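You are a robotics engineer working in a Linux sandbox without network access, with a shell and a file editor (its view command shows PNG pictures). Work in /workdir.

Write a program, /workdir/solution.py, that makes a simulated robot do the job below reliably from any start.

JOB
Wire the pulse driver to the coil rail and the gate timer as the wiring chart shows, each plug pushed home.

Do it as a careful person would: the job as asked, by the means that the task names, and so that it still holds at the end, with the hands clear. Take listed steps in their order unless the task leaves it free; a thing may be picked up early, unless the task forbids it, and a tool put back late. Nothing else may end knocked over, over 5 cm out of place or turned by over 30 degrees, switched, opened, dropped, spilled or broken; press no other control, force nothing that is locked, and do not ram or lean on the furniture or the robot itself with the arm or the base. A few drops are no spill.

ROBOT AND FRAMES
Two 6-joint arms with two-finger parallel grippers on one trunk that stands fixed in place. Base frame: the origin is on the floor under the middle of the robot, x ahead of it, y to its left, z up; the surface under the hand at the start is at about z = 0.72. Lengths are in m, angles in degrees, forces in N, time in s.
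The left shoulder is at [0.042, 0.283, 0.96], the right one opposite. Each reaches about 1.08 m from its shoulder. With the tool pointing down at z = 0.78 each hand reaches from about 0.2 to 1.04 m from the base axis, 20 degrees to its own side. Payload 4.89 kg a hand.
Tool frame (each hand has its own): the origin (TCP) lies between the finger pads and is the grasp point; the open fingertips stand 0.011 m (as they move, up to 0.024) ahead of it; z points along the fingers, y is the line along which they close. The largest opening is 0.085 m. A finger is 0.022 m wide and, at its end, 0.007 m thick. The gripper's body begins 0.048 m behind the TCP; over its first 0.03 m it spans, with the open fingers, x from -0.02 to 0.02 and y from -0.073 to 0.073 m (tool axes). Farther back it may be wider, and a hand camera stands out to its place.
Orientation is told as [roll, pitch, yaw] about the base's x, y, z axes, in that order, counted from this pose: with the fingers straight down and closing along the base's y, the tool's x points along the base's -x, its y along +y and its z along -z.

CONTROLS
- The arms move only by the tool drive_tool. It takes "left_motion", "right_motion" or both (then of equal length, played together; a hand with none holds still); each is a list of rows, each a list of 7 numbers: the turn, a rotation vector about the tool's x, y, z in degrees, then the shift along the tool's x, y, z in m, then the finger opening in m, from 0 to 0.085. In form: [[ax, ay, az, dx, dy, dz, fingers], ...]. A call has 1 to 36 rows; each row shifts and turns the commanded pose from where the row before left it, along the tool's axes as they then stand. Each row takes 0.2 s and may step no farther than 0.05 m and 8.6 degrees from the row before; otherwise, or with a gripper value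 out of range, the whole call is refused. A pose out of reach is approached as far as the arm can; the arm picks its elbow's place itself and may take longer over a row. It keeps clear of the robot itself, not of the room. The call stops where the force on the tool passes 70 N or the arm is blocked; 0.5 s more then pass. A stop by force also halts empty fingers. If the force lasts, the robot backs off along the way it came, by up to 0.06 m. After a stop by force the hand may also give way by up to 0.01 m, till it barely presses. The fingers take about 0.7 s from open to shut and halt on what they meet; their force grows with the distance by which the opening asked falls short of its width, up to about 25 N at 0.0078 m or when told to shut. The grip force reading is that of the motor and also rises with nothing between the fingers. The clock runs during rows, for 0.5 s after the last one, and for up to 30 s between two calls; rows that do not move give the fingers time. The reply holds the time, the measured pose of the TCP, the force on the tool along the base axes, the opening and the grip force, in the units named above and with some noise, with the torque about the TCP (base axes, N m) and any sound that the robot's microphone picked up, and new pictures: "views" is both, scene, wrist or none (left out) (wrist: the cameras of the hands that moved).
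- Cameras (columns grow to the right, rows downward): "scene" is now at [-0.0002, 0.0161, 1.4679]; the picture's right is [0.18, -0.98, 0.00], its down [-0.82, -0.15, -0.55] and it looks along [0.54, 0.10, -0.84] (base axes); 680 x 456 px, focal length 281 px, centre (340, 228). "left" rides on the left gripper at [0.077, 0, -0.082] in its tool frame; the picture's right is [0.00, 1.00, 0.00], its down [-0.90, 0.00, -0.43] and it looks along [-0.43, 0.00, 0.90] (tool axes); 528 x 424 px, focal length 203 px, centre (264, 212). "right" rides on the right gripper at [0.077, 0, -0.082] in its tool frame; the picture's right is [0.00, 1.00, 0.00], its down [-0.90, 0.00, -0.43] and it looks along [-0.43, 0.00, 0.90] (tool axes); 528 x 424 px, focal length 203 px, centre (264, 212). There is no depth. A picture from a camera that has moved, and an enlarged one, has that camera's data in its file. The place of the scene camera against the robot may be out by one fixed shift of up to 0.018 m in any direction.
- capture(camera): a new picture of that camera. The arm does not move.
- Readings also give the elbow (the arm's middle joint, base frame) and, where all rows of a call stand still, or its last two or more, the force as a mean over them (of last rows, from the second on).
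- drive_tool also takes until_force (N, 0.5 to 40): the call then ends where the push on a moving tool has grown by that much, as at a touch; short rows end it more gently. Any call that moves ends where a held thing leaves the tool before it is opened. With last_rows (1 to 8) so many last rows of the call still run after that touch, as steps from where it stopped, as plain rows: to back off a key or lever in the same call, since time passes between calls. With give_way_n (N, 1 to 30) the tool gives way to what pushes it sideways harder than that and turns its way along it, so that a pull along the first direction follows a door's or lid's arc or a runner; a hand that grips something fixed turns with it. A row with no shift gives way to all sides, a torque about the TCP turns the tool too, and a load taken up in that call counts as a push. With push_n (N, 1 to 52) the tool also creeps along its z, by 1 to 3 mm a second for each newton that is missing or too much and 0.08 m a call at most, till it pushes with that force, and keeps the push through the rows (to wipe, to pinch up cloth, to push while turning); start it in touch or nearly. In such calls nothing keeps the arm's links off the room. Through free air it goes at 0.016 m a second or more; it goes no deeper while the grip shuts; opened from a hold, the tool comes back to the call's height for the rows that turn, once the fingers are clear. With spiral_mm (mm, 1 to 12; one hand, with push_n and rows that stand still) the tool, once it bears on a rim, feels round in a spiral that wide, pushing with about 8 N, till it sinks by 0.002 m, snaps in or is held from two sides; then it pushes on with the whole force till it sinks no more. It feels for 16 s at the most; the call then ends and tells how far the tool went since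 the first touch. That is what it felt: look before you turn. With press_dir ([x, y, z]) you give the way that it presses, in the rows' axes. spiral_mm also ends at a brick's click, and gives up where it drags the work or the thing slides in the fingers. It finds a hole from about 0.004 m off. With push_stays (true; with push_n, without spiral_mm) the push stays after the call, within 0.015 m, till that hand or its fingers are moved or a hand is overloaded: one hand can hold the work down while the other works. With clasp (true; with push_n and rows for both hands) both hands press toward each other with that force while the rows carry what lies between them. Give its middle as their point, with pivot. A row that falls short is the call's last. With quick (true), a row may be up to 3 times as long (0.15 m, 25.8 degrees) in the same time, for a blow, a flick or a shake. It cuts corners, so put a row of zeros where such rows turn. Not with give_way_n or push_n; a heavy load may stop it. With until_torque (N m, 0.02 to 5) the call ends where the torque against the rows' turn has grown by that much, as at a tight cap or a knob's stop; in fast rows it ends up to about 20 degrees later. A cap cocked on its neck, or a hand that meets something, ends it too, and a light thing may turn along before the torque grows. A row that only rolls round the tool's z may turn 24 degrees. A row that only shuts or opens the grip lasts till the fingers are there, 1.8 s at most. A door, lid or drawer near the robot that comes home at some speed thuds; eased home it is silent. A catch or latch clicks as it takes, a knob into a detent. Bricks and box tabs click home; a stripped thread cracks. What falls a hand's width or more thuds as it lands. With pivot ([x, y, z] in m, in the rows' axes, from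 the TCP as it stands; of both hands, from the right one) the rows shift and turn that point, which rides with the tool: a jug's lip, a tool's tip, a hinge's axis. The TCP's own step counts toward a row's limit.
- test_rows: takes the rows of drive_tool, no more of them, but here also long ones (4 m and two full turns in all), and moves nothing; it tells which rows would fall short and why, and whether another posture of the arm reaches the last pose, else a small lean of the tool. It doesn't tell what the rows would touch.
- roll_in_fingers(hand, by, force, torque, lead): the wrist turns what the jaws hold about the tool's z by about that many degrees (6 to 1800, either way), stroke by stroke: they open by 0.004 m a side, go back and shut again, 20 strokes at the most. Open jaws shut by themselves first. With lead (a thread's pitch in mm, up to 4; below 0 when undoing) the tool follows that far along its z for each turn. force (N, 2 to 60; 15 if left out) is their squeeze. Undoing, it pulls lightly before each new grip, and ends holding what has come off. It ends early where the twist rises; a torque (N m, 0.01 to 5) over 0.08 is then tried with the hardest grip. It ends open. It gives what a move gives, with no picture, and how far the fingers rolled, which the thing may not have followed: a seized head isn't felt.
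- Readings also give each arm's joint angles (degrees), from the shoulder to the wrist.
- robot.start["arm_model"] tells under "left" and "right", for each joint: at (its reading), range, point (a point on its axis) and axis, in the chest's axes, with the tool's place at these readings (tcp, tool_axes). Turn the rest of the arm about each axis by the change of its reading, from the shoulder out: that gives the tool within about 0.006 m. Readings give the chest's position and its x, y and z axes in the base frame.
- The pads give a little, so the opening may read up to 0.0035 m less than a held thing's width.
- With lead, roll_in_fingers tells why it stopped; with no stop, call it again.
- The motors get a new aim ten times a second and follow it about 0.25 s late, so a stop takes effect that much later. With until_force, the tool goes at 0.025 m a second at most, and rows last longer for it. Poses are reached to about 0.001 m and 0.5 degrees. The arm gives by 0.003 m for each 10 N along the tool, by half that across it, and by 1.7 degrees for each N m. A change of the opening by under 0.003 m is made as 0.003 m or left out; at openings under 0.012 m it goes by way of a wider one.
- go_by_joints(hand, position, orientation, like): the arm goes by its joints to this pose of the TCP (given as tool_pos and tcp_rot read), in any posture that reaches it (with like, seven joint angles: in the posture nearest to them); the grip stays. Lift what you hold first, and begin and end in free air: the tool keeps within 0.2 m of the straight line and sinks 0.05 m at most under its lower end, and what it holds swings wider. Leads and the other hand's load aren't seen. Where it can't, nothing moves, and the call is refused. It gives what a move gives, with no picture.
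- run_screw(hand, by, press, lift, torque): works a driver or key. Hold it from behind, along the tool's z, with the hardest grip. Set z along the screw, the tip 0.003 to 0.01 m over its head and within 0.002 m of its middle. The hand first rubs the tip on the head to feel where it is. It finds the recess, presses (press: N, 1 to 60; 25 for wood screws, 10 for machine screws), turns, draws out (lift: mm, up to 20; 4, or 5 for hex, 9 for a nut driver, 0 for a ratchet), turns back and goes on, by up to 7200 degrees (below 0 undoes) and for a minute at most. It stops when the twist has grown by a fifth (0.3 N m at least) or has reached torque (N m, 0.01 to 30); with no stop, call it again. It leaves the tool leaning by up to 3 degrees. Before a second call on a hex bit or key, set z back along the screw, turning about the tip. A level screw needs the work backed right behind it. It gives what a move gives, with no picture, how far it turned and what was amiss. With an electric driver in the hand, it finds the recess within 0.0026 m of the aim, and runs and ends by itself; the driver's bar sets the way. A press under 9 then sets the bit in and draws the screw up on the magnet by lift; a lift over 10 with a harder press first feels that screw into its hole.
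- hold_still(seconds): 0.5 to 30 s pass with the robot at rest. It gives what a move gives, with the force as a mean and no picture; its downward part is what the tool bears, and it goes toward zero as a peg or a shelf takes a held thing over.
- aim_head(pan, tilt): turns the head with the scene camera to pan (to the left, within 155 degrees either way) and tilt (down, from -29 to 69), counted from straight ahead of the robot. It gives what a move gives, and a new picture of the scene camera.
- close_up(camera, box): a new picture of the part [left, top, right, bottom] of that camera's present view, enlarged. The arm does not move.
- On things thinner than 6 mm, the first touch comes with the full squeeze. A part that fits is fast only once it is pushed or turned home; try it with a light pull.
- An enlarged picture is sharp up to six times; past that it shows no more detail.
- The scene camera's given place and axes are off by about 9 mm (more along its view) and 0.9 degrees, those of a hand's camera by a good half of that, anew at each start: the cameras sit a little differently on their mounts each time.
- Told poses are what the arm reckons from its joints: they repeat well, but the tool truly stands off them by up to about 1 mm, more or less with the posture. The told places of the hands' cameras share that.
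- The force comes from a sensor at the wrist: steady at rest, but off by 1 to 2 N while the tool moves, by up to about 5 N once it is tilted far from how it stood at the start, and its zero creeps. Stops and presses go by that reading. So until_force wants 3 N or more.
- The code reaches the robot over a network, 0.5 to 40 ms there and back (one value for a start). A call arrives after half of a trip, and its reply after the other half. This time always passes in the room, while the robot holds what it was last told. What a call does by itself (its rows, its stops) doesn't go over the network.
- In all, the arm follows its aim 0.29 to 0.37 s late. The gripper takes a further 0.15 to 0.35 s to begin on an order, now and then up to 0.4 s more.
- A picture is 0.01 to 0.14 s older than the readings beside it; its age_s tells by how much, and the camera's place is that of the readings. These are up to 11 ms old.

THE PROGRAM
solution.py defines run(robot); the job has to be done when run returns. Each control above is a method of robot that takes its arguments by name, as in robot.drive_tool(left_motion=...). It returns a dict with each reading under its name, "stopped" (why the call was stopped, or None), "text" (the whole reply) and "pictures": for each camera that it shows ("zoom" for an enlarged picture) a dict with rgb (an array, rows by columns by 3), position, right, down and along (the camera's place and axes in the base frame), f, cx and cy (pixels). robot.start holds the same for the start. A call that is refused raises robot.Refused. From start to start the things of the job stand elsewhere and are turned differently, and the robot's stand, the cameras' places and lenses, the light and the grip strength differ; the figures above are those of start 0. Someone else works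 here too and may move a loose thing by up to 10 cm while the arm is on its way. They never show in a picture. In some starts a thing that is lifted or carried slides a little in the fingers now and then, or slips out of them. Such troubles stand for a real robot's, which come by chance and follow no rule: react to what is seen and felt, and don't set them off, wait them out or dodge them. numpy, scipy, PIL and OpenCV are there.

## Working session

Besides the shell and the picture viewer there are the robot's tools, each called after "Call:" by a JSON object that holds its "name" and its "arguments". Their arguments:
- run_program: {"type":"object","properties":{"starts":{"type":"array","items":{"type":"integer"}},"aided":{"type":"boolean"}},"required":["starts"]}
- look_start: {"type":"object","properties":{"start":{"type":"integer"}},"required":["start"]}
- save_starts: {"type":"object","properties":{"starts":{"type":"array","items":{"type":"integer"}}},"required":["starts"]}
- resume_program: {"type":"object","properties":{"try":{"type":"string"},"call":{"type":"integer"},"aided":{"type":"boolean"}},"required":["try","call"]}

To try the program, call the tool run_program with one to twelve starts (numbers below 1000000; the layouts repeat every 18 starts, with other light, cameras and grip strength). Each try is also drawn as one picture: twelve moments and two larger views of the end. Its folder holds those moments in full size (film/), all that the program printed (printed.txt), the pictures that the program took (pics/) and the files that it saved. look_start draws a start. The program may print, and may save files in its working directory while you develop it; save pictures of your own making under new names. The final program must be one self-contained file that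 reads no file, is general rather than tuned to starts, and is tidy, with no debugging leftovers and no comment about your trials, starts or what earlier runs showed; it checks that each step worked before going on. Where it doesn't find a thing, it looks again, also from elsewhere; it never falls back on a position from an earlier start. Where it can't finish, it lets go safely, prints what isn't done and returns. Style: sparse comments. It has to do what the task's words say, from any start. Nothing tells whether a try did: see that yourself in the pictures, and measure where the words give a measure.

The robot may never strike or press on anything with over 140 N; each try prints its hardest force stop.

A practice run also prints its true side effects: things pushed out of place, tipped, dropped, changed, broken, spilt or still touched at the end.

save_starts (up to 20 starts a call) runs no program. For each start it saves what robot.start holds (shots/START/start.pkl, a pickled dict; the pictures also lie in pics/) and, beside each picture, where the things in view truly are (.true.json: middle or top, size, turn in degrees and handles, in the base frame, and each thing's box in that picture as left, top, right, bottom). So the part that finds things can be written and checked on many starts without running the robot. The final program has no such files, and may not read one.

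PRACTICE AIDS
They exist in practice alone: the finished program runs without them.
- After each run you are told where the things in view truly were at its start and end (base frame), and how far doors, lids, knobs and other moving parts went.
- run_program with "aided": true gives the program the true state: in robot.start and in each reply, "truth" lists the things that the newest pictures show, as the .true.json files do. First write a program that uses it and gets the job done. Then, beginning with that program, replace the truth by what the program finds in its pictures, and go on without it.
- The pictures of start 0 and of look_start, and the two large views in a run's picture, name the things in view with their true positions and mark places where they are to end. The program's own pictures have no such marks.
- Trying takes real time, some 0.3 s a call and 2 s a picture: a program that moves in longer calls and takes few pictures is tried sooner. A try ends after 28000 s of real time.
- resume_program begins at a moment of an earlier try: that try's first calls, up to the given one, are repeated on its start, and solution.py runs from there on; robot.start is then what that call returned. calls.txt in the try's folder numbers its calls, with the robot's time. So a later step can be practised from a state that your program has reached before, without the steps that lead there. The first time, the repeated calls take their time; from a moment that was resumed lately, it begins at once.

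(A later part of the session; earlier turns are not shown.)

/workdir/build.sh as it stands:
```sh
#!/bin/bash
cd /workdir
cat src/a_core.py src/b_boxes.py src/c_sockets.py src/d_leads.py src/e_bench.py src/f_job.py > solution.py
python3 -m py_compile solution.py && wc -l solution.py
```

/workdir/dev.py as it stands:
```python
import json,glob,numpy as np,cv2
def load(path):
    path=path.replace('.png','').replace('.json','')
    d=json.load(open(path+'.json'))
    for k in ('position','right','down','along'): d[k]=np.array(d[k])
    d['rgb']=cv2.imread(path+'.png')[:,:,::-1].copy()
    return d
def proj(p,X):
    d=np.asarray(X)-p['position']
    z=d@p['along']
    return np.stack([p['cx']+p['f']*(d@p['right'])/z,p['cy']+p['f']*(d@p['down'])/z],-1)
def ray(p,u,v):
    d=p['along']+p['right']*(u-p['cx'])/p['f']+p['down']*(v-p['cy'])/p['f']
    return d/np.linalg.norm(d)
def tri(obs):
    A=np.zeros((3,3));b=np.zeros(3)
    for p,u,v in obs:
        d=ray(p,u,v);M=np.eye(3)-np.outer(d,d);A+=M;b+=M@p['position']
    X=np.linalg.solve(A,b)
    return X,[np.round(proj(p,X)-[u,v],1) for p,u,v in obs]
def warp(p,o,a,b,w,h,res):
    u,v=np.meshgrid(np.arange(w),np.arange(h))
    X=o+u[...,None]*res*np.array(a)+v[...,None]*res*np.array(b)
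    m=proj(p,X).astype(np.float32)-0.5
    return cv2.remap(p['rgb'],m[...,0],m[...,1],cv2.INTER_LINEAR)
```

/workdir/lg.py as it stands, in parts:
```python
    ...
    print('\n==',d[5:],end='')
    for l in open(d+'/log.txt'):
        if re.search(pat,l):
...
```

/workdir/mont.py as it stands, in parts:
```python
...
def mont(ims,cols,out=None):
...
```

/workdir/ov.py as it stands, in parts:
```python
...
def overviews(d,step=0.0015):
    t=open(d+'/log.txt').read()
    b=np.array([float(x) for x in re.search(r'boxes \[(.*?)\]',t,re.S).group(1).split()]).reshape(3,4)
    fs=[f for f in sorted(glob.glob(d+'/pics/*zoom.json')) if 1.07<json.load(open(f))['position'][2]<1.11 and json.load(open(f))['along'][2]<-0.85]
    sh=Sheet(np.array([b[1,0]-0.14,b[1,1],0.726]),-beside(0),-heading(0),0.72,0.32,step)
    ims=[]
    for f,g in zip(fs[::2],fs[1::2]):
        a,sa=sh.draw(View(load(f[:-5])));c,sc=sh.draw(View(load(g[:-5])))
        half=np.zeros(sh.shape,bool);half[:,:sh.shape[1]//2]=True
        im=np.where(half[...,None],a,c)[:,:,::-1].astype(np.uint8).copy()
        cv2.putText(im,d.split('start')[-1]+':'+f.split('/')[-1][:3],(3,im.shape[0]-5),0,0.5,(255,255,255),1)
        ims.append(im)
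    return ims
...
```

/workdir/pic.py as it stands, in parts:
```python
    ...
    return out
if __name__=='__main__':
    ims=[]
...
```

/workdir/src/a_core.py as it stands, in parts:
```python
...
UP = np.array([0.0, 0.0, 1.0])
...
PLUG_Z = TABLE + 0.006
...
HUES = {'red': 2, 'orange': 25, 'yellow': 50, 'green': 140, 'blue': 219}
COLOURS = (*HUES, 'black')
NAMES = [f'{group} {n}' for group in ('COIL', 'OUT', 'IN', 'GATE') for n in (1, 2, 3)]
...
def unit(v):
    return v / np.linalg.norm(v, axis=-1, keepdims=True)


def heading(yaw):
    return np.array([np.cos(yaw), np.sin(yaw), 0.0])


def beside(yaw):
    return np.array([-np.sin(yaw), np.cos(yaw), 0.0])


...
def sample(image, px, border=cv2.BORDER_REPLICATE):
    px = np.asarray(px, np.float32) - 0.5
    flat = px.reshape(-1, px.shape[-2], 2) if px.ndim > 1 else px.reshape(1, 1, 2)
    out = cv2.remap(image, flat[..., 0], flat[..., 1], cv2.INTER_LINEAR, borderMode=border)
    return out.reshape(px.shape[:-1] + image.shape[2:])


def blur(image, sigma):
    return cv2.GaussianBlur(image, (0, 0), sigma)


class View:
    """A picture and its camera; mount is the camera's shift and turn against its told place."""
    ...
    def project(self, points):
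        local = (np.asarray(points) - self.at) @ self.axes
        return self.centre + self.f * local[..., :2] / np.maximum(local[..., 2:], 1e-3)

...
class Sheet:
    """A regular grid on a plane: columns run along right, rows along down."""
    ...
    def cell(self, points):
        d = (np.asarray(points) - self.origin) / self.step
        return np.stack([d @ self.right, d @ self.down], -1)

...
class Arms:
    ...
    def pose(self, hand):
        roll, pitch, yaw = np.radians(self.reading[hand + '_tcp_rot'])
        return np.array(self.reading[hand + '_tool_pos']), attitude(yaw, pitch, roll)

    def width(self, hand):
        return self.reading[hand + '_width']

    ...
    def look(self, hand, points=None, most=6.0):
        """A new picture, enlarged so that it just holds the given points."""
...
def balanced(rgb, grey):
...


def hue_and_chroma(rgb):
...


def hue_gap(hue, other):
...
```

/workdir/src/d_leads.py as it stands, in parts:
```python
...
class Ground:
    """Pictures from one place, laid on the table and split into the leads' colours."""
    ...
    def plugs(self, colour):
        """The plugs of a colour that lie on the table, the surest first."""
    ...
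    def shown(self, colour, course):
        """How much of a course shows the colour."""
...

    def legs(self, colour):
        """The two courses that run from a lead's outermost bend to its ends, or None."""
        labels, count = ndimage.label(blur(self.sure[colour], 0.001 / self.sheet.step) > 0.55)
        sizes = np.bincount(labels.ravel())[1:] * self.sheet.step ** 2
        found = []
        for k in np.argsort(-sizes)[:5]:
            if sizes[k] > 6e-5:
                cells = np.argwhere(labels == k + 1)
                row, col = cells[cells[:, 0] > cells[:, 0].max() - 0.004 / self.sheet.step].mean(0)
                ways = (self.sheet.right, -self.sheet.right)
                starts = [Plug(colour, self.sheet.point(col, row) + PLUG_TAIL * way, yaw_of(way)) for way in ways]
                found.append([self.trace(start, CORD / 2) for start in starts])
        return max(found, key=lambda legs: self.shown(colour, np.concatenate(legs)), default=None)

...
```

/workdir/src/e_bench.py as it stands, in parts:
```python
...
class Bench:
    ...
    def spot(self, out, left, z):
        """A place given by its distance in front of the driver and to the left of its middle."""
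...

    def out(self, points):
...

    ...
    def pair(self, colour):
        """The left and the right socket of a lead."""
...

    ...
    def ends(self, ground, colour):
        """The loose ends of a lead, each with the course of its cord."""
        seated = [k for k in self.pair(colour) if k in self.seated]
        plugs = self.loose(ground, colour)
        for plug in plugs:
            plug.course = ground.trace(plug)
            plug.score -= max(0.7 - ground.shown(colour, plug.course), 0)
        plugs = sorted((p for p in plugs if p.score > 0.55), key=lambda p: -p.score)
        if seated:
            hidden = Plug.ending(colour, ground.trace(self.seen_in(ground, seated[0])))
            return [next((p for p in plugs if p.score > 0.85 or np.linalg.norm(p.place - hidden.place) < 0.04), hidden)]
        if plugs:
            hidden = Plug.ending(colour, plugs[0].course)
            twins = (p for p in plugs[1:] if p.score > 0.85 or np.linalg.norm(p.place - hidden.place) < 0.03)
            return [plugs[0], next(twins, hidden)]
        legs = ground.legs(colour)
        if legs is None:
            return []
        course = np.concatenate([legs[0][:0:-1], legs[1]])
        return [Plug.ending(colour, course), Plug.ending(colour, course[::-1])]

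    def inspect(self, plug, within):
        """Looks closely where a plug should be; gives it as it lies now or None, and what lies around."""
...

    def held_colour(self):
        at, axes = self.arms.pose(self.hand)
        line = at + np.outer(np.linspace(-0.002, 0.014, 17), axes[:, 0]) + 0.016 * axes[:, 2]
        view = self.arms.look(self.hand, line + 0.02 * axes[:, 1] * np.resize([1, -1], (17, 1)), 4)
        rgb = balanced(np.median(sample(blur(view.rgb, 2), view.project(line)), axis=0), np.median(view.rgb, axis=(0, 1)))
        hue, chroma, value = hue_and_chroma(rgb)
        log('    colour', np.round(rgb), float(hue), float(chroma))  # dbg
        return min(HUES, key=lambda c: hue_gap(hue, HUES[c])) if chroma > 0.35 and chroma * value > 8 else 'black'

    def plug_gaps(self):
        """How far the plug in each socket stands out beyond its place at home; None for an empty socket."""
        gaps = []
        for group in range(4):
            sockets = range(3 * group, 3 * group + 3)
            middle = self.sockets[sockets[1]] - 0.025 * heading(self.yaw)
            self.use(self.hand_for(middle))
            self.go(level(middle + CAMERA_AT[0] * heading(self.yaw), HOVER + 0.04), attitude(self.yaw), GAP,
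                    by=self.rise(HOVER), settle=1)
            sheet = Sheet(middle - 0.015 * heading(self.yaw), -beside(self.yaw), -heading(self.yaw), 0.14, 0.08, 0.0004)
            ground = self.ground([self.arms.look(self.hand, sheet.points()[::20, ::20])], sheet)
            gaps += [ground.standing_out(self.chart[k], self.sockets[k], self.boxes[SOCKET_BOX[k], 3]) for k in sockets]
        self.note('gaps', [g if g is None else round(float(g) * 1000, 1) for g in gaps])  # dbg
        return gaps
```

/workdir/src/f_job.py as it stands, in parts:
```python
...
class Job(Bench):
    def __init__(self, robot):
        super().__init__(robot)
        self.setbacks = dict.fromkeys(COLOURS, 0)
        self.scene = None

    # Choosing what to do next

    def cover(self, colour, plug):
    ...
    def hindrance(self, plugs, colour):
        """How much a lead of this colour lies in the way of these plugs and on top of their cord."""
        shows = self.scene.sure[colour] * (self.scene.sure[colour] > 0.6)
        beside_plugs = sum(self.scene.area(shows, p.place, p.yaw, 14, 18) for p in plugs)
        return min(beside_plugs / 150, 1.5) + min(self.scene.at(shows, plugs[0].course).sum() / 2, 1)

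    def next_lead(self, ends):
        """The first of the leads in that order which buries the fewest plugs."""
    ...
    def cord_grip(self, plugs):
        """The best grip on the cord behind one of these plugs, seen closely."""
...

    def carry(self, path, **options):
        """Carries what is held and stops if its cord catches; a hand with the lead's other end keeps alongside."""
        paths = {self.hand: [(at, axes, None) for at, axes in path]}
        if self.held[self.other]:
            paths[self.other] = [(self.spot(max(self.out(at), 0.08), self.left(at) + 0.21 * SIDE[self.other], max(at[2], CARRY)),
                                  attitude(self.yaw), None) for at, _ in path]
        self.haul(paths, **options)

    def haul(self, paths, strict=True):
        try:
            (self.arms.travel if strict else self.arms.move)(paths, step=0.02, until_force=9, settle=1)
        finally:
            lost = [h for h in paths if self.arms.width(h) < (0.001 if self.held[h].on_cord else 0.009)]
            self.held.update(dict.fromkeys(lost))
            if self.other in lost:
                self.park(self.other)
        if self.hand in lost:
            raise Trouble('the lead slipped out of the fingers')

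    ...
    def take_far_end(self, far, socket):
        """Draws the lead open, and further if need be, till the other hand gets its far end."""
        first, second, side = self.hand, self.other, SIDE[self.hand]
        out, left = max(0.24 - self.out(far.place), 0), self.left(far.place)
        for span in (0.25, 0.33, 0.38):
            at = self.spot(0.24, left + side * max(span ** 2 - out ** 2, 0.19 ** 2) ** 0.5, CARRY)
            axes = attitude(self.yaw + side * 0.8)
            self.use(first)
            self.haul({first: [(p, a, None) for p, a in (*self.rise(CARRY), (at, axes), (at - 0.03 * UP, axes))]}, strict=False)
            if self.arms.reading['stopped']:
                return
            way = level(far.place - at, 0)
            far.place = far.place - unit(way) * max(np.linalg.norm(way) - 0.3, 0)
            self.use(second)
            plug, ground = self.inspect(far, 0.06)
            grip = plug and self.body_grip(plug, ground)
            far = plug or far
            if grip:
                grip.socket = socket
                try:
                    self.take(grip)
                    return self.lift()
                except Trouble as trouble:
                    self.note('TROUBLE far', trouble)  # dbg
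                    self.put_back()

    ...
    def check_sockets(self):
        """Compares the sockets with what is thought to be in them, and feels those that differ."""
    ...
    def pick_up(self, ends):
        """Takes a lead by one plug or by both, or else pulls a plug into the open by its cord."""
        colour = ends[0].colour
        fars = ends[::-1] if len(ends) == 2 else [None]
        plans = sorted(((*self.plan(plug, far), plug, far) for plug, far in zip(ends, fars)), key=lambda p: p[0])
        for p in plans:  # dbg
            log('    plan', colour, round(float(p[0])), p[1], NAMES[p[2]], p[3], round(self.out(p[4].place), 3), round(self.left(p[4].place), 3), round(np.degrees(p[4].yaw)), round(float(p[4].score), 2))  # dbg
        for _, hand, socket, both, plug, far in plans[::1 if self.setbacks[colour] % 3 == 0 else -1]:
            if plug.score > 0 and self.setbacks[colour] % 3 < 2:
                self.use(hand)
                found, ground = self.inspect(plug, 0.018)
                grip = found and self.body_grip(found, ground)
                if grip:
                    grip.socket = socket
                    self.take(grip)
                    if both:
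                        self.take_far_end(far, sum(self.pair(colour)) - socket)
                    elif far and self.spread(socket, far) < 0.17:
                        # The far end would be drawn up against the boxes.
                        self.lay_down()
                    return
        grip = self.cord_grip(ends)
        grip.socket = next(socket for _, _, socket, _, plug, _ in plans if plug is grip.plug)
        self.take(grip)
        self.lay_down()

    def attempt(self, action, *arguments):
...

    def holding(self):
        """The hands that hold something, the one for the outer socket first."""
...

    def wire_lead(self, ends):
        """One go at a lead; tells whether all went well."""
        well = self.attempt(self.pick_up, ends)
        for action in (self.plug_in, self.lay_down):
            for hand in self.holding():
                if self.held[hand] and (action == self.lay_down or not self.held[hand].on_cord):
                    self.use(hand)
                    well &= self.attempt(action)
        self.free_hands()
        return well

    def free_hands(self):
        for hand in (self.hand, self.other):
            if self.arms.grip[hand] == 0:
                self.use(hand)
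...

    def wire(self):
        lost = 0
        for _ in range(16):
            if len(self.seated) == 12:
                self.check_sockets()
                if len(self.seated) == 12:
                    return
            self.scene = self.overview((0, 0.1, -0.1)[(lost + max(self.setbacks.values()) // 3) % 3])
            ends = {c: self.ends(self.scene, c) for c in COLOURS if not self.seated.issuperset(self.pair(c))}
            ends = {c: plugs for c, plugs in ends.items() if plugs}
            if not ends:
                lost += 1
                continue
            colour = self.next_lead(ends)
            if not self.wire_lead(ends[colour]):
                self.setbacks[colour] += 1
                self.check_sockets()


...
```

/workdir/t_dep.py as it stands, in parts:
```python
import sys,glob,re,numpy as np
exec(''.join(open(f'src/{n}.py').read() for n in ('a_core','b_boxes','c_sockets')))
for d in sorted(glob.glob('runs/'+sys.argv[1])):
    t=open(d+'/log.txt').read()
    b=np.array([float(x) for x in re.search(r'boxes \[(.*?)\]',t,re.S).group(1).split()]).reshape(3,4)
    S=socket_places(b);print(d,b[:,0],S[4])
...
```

View /workdir/v/a.png

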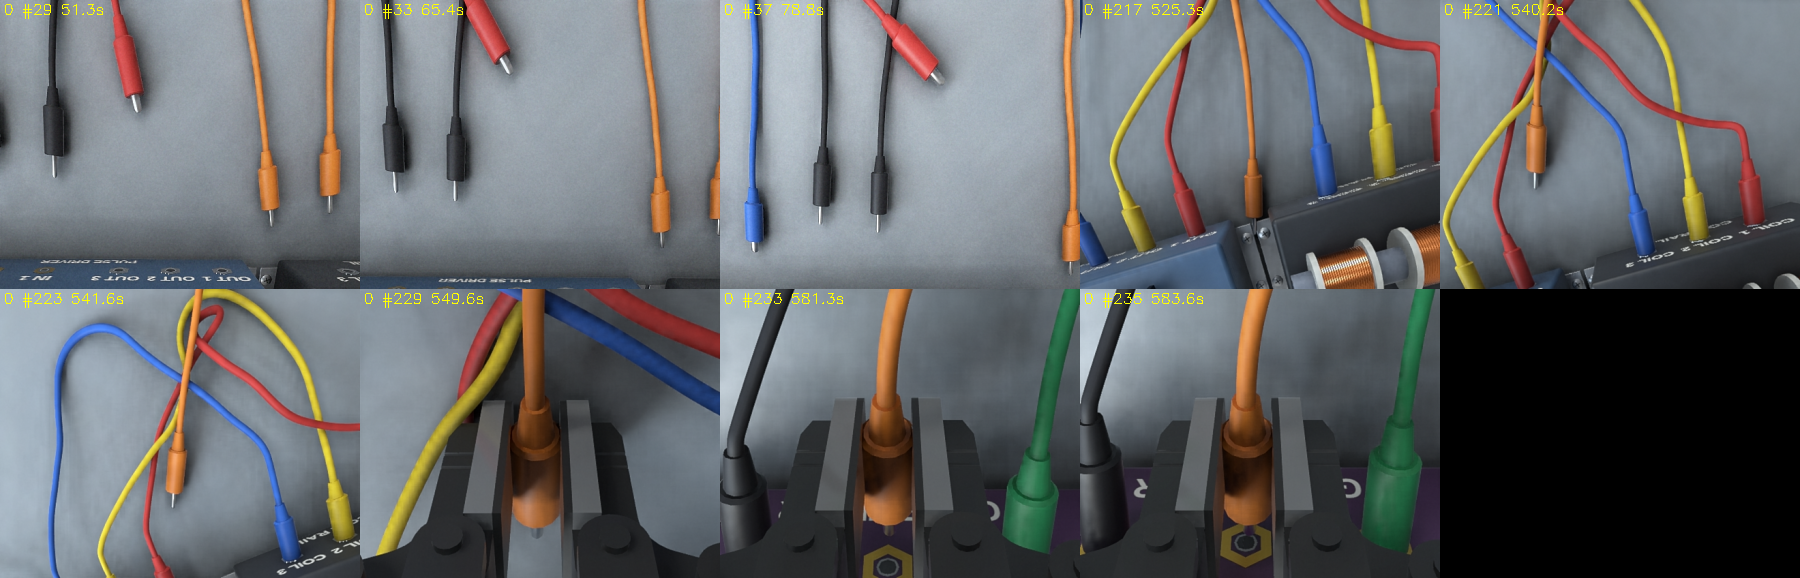

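```bash
cd /workdir && python3 - <<'E'
p='src/d_leads.py'; s=open(p).read()
s=s.replace('''    def legs(self, colour):''','''    def crossings(self, plug, colour):
        """About how often a cord of this colour crosses on top of a plug's cord."""
        course = ndimage.zoom(plug.course, (4, 1), order=1)
        across = np.cross(UP, unit(np.gradient(course, axis=0)))
        own = self.at(self.shares[plug.colour], course + np.array([-0.0015, 0, 0.0015])[:, None, None] * across).max(0)
        return ((own < 0.4) & (self.at(self.shares[colour], course) > 0.5)).sum() / 2

    def legs(self, colour):''')
open(p,'w').write(s)

p='src/e_bench.py'; s=open(p).read()
s=s.replace("ground.shown(colour, plug.course), 0)","ground.shown(colour, plug.course[:14]), 0)")
a=s.index("    def held_colour(self):"); b=s.index("    def plug_gaps(self):")
s=s[:a]+'''    def held_colour(self):
        at, axes = self.arms.pose(self.hand)
        local = np.array([[(x, y, 0.016) for x in np.linspace(-0.002, 0.014, 17)] for y in np.linspace(-0.3, 0.3, 7)])
        points = at + local * [1, max(self.arms.width(self.hand), 0.003), 1] @ axes.T
        view = self.arms.look(self.hand, points, 4)
        lines = np.median(sample(blur(view.rgb, 2), view.project(points)), axis=1)
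        hue, chroma, value = hue_and_chroma(balanced(lines, np.median(view.rgb, axis=(0, 1))))
        k = np.argmax(chroma * value)
        log('    colour', np.round(lines[k]), float(hue[k]), float(chroma[k]))  # dbg
        return min(HUES, key=lambda c: hue_gap(hue[k], HUES[c])) if chroma[k] > 0.25 and chroma[k] * value[k] > 8 else 'black'

'''+s[b:]
open(p,'w').write(s)

p='src/f_job.py'; s=open(p).read()
s=s.replace("""        return min(beside_plugs / 150, 1.5) + min(self.scene.at(shows, plugs[0].course).sum() / 2, 1)""",
"""        return min(beside_plugs / 150, 1.5) + 2 * min(self.scene.crossings(plugs[0], colour), 2)""")
s=s.replace("""        self.scene = None

""","""        self.scene = None
        self.caught = True

""",1)
s=s.replace('''    def haul(self, paths, strict=True):
        try:
            (self.arms.travel if strict else self.arms.move)(paths, step=0.02, until_force=9, settle=1)
''','''    def haul(self, paths, strict=True, step=0.025):
        """Moves hands that hold a lead; slowly and by feel if it may be caught on another."""
        options = dict(step=0.02, until_force=9) if self.caught else dict(step=step)
        try:
            (self.arms.travel if strict else self.arms.move)(paths, settle=1, **options)
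''')
s=s.replace('''    def carry(self, path, **options):
        """Carries what is held and stops if its cord catches; a hand with the lead's other end keeps alongside."""''','''    def carry(self, path):
        """Carries what is held; a hand with the lead's other end keeps alongside."""''')
s=s.replace("        self.haul(paths, **options)\n","        self.haul(paths)\n")
s=s.replace("for span in (0.25, 0.33, 0.38):","for span in (0.24, 0.3, 0.35):")
s=s.replace("(at - 0.03 * UP, axes))]}, strict=False)","(at - 0.04 * UP, axes))]}, False, 0.012)")
s=s.replace("max(np.linalg.norm(way) - 0.3, 0)","max(np.linalg.norm(way) - 0.22, 0)")
s=s.replace("plug, ground = self.inspect(far, 0.06)","plug, ground = self.inspect(far, 0.11)")
s=s.replace('''        well = self.attempt(self.pick_up, ends)
        for action''','''        colour = ends[0].colour
        self.caught = (len(ends) == 1 or self.setbacks[colour] > 0 or min(plug.score for plug in ends) == 0
                       or any(self.scene.crossings(ends[0], other) for other in COLOURS if other != colour))
        log('    caught', self.caught)  # dbg
        well = self.attempt(self.pick_up, ends)
        handled = bool(self.holding())
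        for action''')
s=s.replace('''        self.free_hands()
        return well
''','''        self.free_hands()
        if not well:
            self.setbacks[colour] += 1
            if handled or self.setbacks[colour] % 3 == 0:
                self.check_sockets()
''')
s=s.replace('''        """One go at a lead; tells whether all went well."""''','''        """One go at a lead."""''')
s=s.replace('''            colour = self.next_lead(ends)
            if not self.wire_lead(ends[colour]):
                self.setbacks[colour] += 1
                self.check_sockets()
''','''            self.wire_lead(ends[self.next_lead(ends)])
''')
s=s.replace("for _ in range(16):","for _ in range(22):")
s=s.replace("""        grip = self.cord_grip(ends)
""","""        self.caught = True
        grip = self.cord_grip(ends)
""")
open(p,'w').write(s)
E
./build.sh
cat > t_plan.py <<'E'
# offline: ends + order on the overviews of a run:  t_plan.py run:i,j
import sys,glob,re,json,time,types
from dev import load
from mont import mont
src=''.join(open(f'src/{n}.py').read() for n in ('a_core','b_boxes','c_sockets','d_leads','e_bench','f_job'))
exec(src)
def log(*w): print(*w)
CH=['red','yellow','blue','red','yellow','blue','green','orange','black','green','orange','black']
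BGR=dict(red=(0,0,255),orange=(0,140,255),yellow=(0,230,230),green=(0,200,0),blue=(255,80,0),black=(0,0,0))
def paint(g):
    im=np.full(g.sheet.shape+(3,),255.0)
    for c in COLOURS: im=im*(1-g.shares[c][...,None])+g.shares[c][...,None]*np.array(BGR[c])
    im[~g.seen]=200
    return im.astype(np.uint8)
def jobs(run,idx):
    d='runs/'+run
    t=open(d+'/log.txt').read()
    b=np.array([float(x) for x in re.search(r'boxes \[(.*?)\]',t,re.S).group(1).split()]).reshape(3,4)
    fs=[f for f in sorted(glob.glob(d+'/pics/*zoom.json')) if 1.07<json.load(open(f))['position'][2]<1.11 and json.load(open(f))['along'][2]<-0.85]
    states=[];seated=set();last=None
    for l in t.split('\n'):
        if ' order ' in l: states.append(set(seated))
        m=re.search(r' ready (\w+ \d)',l)
        if m: last=NAMES.index(m[1])
        if 'snap' in l and last is not None: seated.add(last)
    for i in idx:
        if 2*i+1>=len(fs) or i>=len(states): continue
        j=Job.__new__(Job); j.boxes=b;j.chart=CH;j.seated=states[i];j.setbacks=dict.fromkeys(COLOURS,0);j.hand='left'
        j.note=lambda *w:print(*w)
        sh=Sheet(j.spot(0.155,0,PLUG_Z),-beside(j.yaw),-heading(j.yaw),0.74,0.31,0.001)
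        j.scene=Ground([View(load(f[:-5])) for f in fs[2*i:2*i+2]],sh,j.out(sh.points())>0.004)
        yield j
if __name__=='__main__':
  ims=[]
  for a in sys.argv[1:]:
    p=a.split(':')
    for j in jobs(p[0],[int(x) for x in p[1].split(',')]):
        g=j.scene;im=paint(g);sh=g.sheet
        ends={c:j.ends(g,c) for c in COLOURS if not j.seated.issuperset(j.pair(c))}
        ends={c:e for c,e in ends.items() if e}
        print({(a[:3],b[:3]):float(x) for a in ends for b in COLOURS if a!=b and (x:=g.crossings(ends[a][0],b))})
        j.next_lead(ends)
        for c,e in ends.items():
            for k,pl in enumerate(e):
                a=sh.cell(pl.place);b=sh.cell(pl.place+0.03*heading(pl.yaw))
                cv2.line(im,tuple(int(x) for x in a),tuple(int(x) for x in b),(255,0,255),1)
                if k==0: cv2.polylines(im,[sh.cell(pl.course).round().astype(np.int32)],False,(255,0,255),1)
                cv2.putText(im,'%s%d'%(c[0],pl.score*100),(int(a[0])-15,int(a[1])-32-10*k),0,0.4,(128,0,128),1)
        ims.append(im)
  mont(ims,3,'v/a.png')
E
python3 t_plan.py 010_start3:0,2,6,8,9,12,13 010_start0:6 010_start2:4
```

```text
1327 solution.py
{('blu', 'bla'): 1.0}
order yellow red green black blue orange 3.622930241505314
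{('red', 'yel'): 55.5, ('ora', 'red'): 5.0, ('ora', 'yel'): 3.0, ('gre', 'ora'): 8.5, ('blu', 'bla'): 1.5, ('bla', 'blu'): 0.5}
order red orange blue green black 5.156054352184662
{('ora', 'yel'): 3.5, ('blu', 'bla'): 1.0}
order green black blue orange 2.6800363583818836
{('blu', 'gre'): 3.0, ('blu', 'bla'): 2.5, ('bla', 'ora'): 2.5, ('bla', 'gre'): 3.5, ('bla', 'blu'): 3.0}
order green blue black 6.257631143363371
{('blu', 'gre'): 3.0, ('blu', 'bla'): 1.5, ('bla', 'ora'): 2.0, ('bla', 'blu'): 5.5}
order green blue black 6.264615650544294
{('gre', 'blu'): 1.5, ('gre', 'bla'): 2.0, ('blu', 'bla'): 0.5, ('bla', 'blu'): 2.0}
order blue black green 7.8311432003974915
{('gre', 'blu'): 1.5, ('gre', 'bla'): 5.0, ('blu', 'bla'): 1.0}
order black blue green 5.973929580389565
{('ora', 'red'): 1.5, ('ora', 'yel'): 2.0, ('ora', 'blu'): 3.0}
order orange 1.0
{('gre', 'ora'): 11.5, ('blu', 'ora'): 2.5, ('blu', 'bla'): 3.0}
order blue green 0.7940492428172812
```

View /workdir/v/a.png

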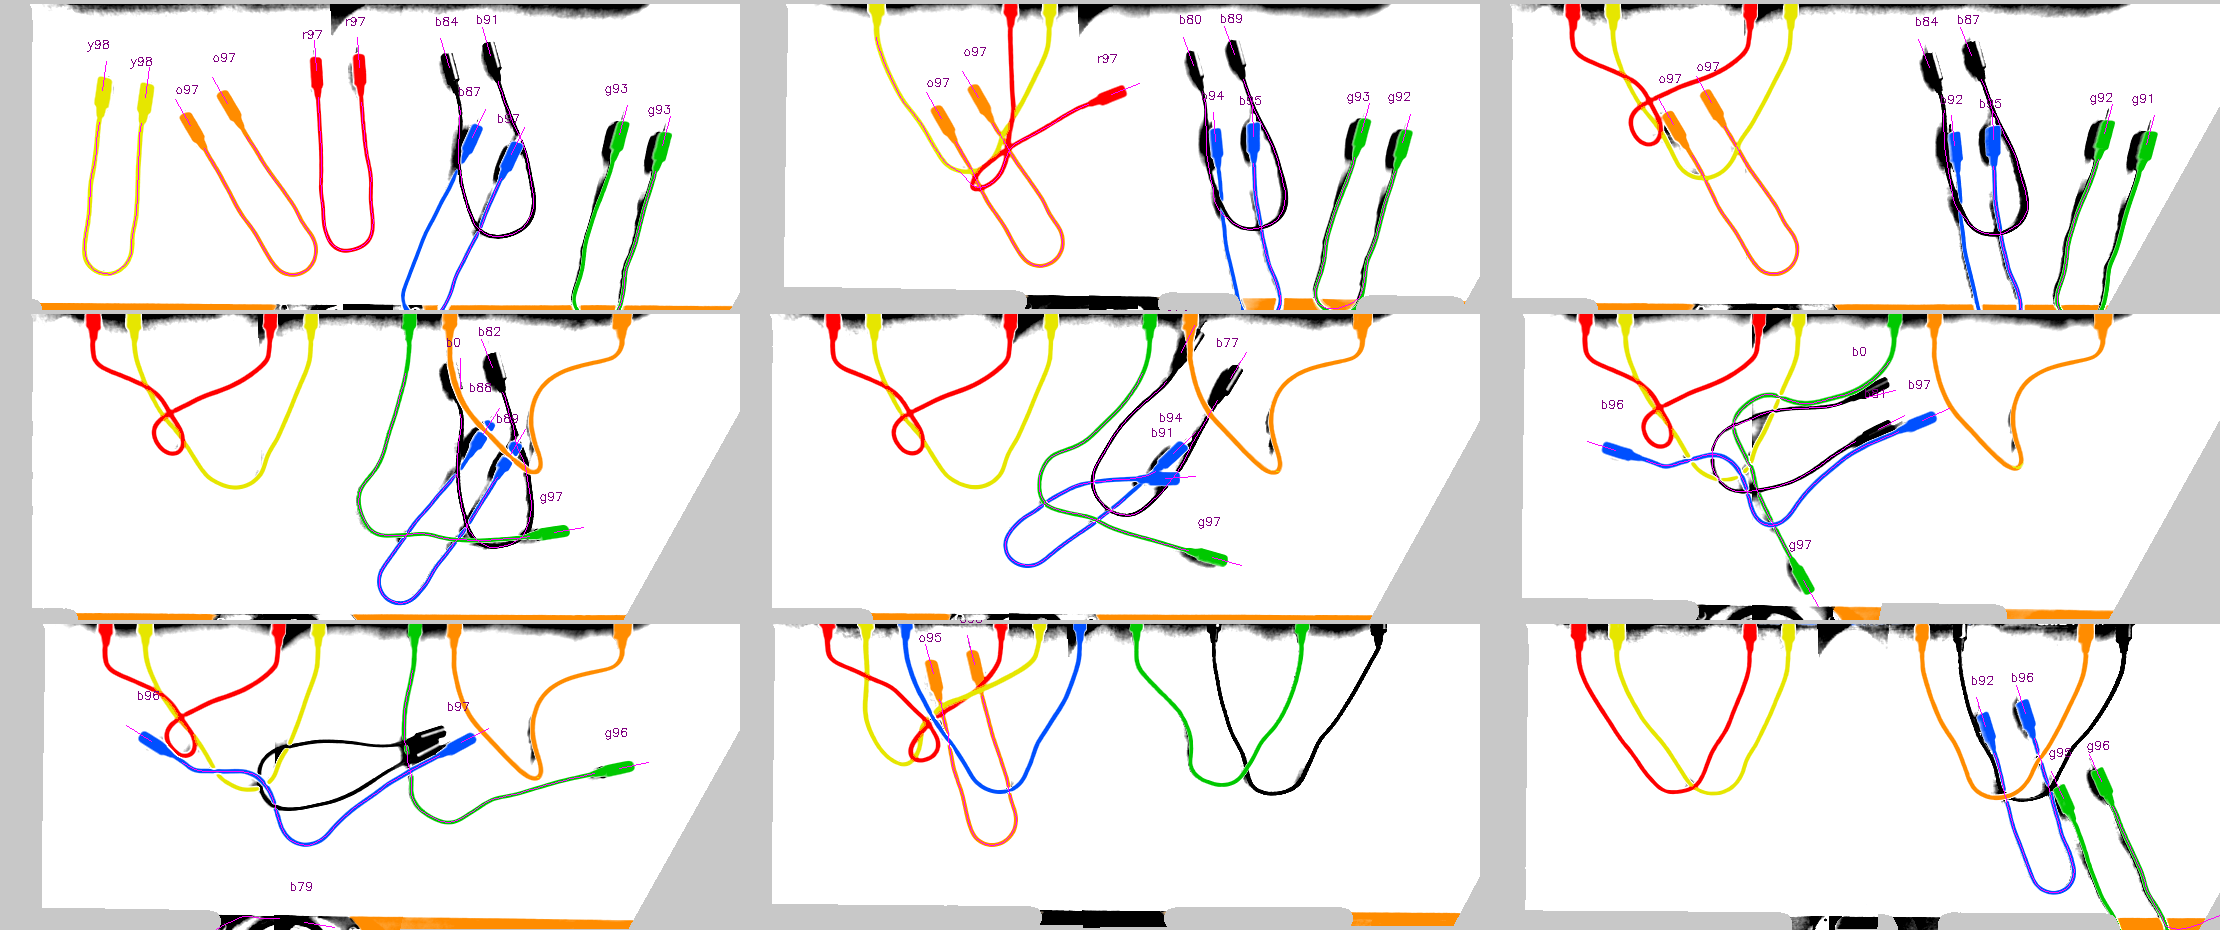

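```bash
cd /workdir; ls; wc -l src/*; cat build.sh; cat src/a_core.py
```

```text
__pycache__
base.py
build.sh
cal006.pkl
dev.py
exp
ih.py
lg.py
mont.py
ov.py
pic.py
pics
runs
shots
solution.py
src
src_v1
start0
t_blk.py
t_cal.py
t_ch.py
t_col.py
t_dep.py
t_ov.py
t_plan.py
t_plug.py
t_rough.py
v
vw.py
  265 src/a_core.py
   31 src/b_boxes.py
  104 src/c_sockets.py
  254 src/d_leads.py
  247 src/e_bench.py
  426 src/f_job.py
   26 src/x_gather.py
 1353 total
#!/bin/bash
cd /workdir
cat src/a_core.py src/b_boxes.py src/c_sockets.py src/d_leads.py src/e_bench.py src/f_job.py > solution.py
python3 -m py_compile solution.py && wc -l solution.py
"""Wires the pulse driver to the coil rail and the gate timer as the wiring chart shows."""
import itertools

import cv2
import numpy as np
from scipy import ndimage
from scipy.optimize import least_squares
from scipy.spatial import cKDTree
from scipy.spatial.transform import Rotation

HANDS = ('left', 'right')
UP = np.array([0.0, 0.0, 1.0])
FINGERS_DOWN = np.diag([-1.0, 1.0, -1.0])
CAMERA_AT = np.array([0.077, 0.0, -0.082])
CAMERA_AXIS = np.array([-0.43, 0.0, 0.903])
ARM_BASE = {'left': np.array([0.06, 0.42]), 'right': np.array([0.06, -0.42])}
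SIDE = {'left': 1, 'right': -1}
EASY_REACH = 0.78
FULL_REACH = 0.88
OPEN = 0.085
GAP = 0.024
FINGER_REACH = 0.023
WIDEST_TURN = np.radians(105)

TABLE = 0.72
SOCKET_Z = TABLE + 0.0337
PLUG_Z = TABLE + 0.006
BOX_TOP = TABLE + 0.07
CARRY = TABLE + 0.1
HOVER = TABLE + 0.15
NUT_ACROSS = 0.0132
PLUG_HALF = 0.014
PLUG_TAIL = 0.026
CORD = 0.33
LINK = 0.006
HUES = {'red': 2, 'orange': 25, 'yellow': 50, 'green': 140, 'blue': 219}
COLOURS = (*HUES, 'black')
NAMES = [f'{group} {n}' for group in ('COIL', 'OUT', 'IN', 'GATE') for n in (1, 2, 3)]
# Per socket: its box, and how far it sits to the left of that box's middle.
SOCKET_BOX = np.array([0] * 3 + [1] * 6 + [2] * 3)
SOCKET_SIDE = np.array([36, 0, -36, 98, 62, 26, -26, -62, -98, 36, 0, -36]) / 1000
SOCKET_VIEWS = ((0, -20, 0.25), (32, -12, 0.24), (-32, -22, 0.23), (16, -26, 0.22), (-16, -12, 0.25))


class Trouble(Exception):
    """A step that did not work."""


def unit(v):
    return v / np.linalg.norm(v, axis=-1, keepdims=True)


def heading(yaw):
    return np.array([np.cos(yaw), np.sin(yaw), 0.0])


def beside(yaw):
    return np.array([-np.sin(yaw), np.cos(yaw), 0.0])


def yaw_of(way):
    return np.arctan2(way[1], way[0])


def level(place, z):
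    return np.append(place[:2], z)


def wrap(angle):
    return (angle + np.pi) % (2 * np.pi) - np.pi


def attitude(yaw, pitch=0.0, roll=0.0):
    return Rotation.from_euler('xyz', [roll, pitch, yaw]).as_matrix() @ FINGERS_DOWN


def turned(rotvec):
    return Rotation.from_rotvec(rotvec).as_matrix()


def turn_between(a, b):
    return Rotation.from_matrix(a.T @ b).as_rotvec()


def tips_at(place, height):
    """The TCP's place that puts the fingertips so high above the table."""
    return level(place, TABLE + FINGER_REACH + height)


def sample(image, px, border=cv2.BORDER_REPLICATE):
    px = np.asarray(px, np.float32) - 0.5
    flat = px.reshape(-1, px.shape[-2], 2) if px.ndim > 1 else px.reshape(1, 1, 2)
    out = cv2.remap(image, flat[..., 0], flat[..., 1], cv2.INTER_LINEAR, borderMode=border)
    return out.reshape(px.shape[:-1] + image.shape[2:])


def blur(image, sigma):
    return cv2.GaussianBlur(image, (0, 0), sigma)


class View:
    """A picture and its camera; mount is the camera's shift and turn against its told place."""

    def __init__(self, picture, mount=np.zeros(6)):
        self.picture = picture
        self.rgb = np.asarray(picture['rgb'], np.float32)
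        self.f = picture['f']
        self.centre = np.array([picture['cx'], picture['cy']])
        self.size = np.array(self.rgb.shape[1::-1])
        self.told_at = np.array(picture['position'], float)
        axes = np.column_stack([picture[k] for k in ('right', 'down', 'along')])
        self.told_axes = Rotation.from_matrix(axes).as_matrix()
        self.set_mount(mount)

    def set_mount(self, mount):
        self.at = self.told_at + self.told_axes @ mount[:3]
        self.axes = self.told_axes @ turned(mount[3:])

    def project(self, points):
        local = (np.asarray(points) - self.at) @ self.axes
        return self.centre + self.f * local[..., :2] / np.maximum(local[..., 2:], 1e-3)

    def ray(self, px):
        flat = (np.asarray(px) - self.centre) / self.f
        return unit(np.concatenate([flat, np.ones(flat.shape[:-1] + (1,))], -1) @ self.axes.T)

    def on_plane(self, px, point, normal=UP):
        ray = self.ray(px)
        return self.at + ray * ((point - self.at) @ normal / (ray @ normal))[..., None]

    def holds(self, px, margin=1):
        return np.all((px > margin) & (px < self.size - margin), axis=-1)


class Sheet:
    """A regular grid on a plane: columns run along right, rows along down."""

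    def __init__(self, middle, right, down, width, height, step):
        self.right, self.down, self.step = right, down, step
        self.shape = (int(round(height / step)), int(round(width / step)))
        self.origin = middle - step * (right * (self.shape[1] - 1) + down * (self.shape[0] - 1)) / 2

    def point(self, col, row):
        col, row = np.asarray(col, float)[..., None], np.asarray(row, float)[..., None]
        return self.origin + self.step * (col * self.right + row * self.down)

    def cell(self, points):
        d = (np.asarray(points) - self.origin) / self.step
        return np.stack([d @ self.right, d @ self.down], -1)

    def points(self):
        return self.point(*np.meshgrid(np.arange(self.shape[1]), np.arange(self.shape[0])))

    def draw(self, view):
        px = view.project(self.points())
        return sample(view.rgb, px), view.holds(px)


class Arms:
    """Moves the hands along waypoints and keeps track of their commanded poses."""

    def __init__(self, robot):
        self.robot = robot
        self.reading = robot.start
        self.aim = {h: self.pose(h) for h in HANDS}
        self.grip = {h: min(self.width(h), OPEN) for h in HANDS}
        self.mount = {h: np.zeros(6) for h in HANDS}
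        self.snapped = False

    def pose(self, hand):
        roll, pitch, yaw = np.radians(self.reading[hand + '_tcp_rot'])
        return np.array(self.reading[hand + '_tool_pos']), attitude(yaw, pitch, roll)

    def width(self, hand):
        return self.reading[hand + '_width']

    def rows(self, paths, step):
        """Rows that bring the hands to each of their waypoints at the same time."""
        poses, rows = dict(self.aim), {h: [] for h in paths}
        for waypoints in zip(*paths.values()):
            moves = [(turn_between(poses[h][1], axes), at - poses[h][0]) for h, (at, axes, _) in zip(paths, waypoints)]
            n = int(np.ceil(max(max(np.linalg.norm(shift) / step, np.linalg.norm(turn) / np.radians(8.4), 1)
                                for turn, shift in moves)))
            for h, (turn, shift), (target, target_axes, grip) in zip(paths, moves, waypoints):
                axes = poses[h][1]
                self.grip[h] = self.grip[h] if grip is None else grip
                for _ in range(n):
                    rows[h].append([float(v) for v in (*np.degrees(turn / n), *(axes.T @ shift / n), self.grip[h])])
                    axes = axes @ turned(turn / n)
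                poses[h] = target, target_axes
        return rows

    def drive(self, **arguments):
        self.reading = self.robot.drive_tool(**arguments)
        self.snapped |= 'snap' in self.reading['text']

    def move(self, paths, step=0.048, settle=0, loaded=False, **options):
        """paths: for each hand equally many waypoints (place, axes, opening or None)."""
        rows = {h: r + [[0.0] * 6 + [float(self.grip[h])]] * settle for h, r in self.rows(paths, step).items()}
        count = max(map(len, rows.values()))
        for first in range(0, count, 36):
            self.drive(**{h + '_motion': r[first:first + 36] for h, r in rows.items()}, **options)
            if self.reading['stopped']:
                break
        for h, path in paths.items():
            at, axes = self.pose(h)
            target, target_axes, _ = path[-1]
            if self.reading['stopped'] or (not loaded and np.linalg.norm(at - target) > 0.004):
                self.aim[h] = at, axes
            elif loaded:
                self.aim[h] = target, target_axes
            else:
                trust = np.clip(np.abs(at - target) / 0.0018, 0.3, 0.9)
                self.aim[h] = (target + trust * (at - target),
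                               target_axes @ turned(0.3 * turn_between(target_axes, axes)))
        return self.reading

    def travel(self, paths, **options):
        """A move through free air that has to arrive."""
        reading = self.move(paths, **options)
        for h, path in paths.items():
            if reading['stopped'] or np.linalg.norm(self.pose(h)[0] - path[-1][0]) > 0.006:
                raise Trouble(f"the {h} hand did not arrive ({reading['stopped']})")
        return reading

    def camera(self, hand):
        """The hand's camera where it is now, without a new picture."""
        at, axes = self.pose(hand)
        along = axes @ unit(CAMERA_AXIS)
        picture = dict(self.robot.start['pictures'][hand], position=at + axes @ CAMERA_AT,
                       right=axes[:, 1], down=np.cross(along, axes[:, 1]), along=along)
        return View(picture, self.mount[hand])

    def look(self, hand, points=None, most=6.0):
        """A new picture, enlarged so that it just holds the given points."""
        if points is not None:
            camera = self.camera(hand)
            px = camera.project(points).reshape(-1, 2)
            low, high = np.maximum(px.min(0), 0), np.minimum(px.max(0), camera.size)
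            half = camera.size / 2 * max(((high - low) / camera.size).max(), 1 / most)
            if half[0] < 0.45 * camera.size[0]:
                middle = np.clip((low + high) / 2, half, camera.size - half)
                box = [int(round(v)) for v in (*(middle - half), *(middle + half))]
                return View(self.robot.close_up(camera=hand, box=box)['pictures']['zoom'], self.mount[hand])
        return View(self.robot.capture(camera=hand)['pictures'][hand], self.mount[hand])


def gazing(target, distance, yaw, pitch, roll=0.0):
    """The tool's pose that puts the target in the middle of the hand's picture."""
    axes = attitude(yaw, pitch, roll)
    return target - axes @ (distance * unit(CAMERA_AXIS) + CAMERA_AT), axes


def balanced(rgb, grey):
    return rgb * (np.mean(grey) / np.maximum(grey, 1))


def hue_and_chroma(rgb):
    hsv = cv2.cvtColor(np.asarray(rgb, np.float32).reshape(-1, 1, 3), cv2.COLOR_RGB2HSV).reshape(np.shape(rgb))
    return hsv[..., 0], hsv[..., 1], hsv[..., 2]


def hue_gap(hue, other):
    return np.abs((hue - other + 180) % 360 - 180)
```

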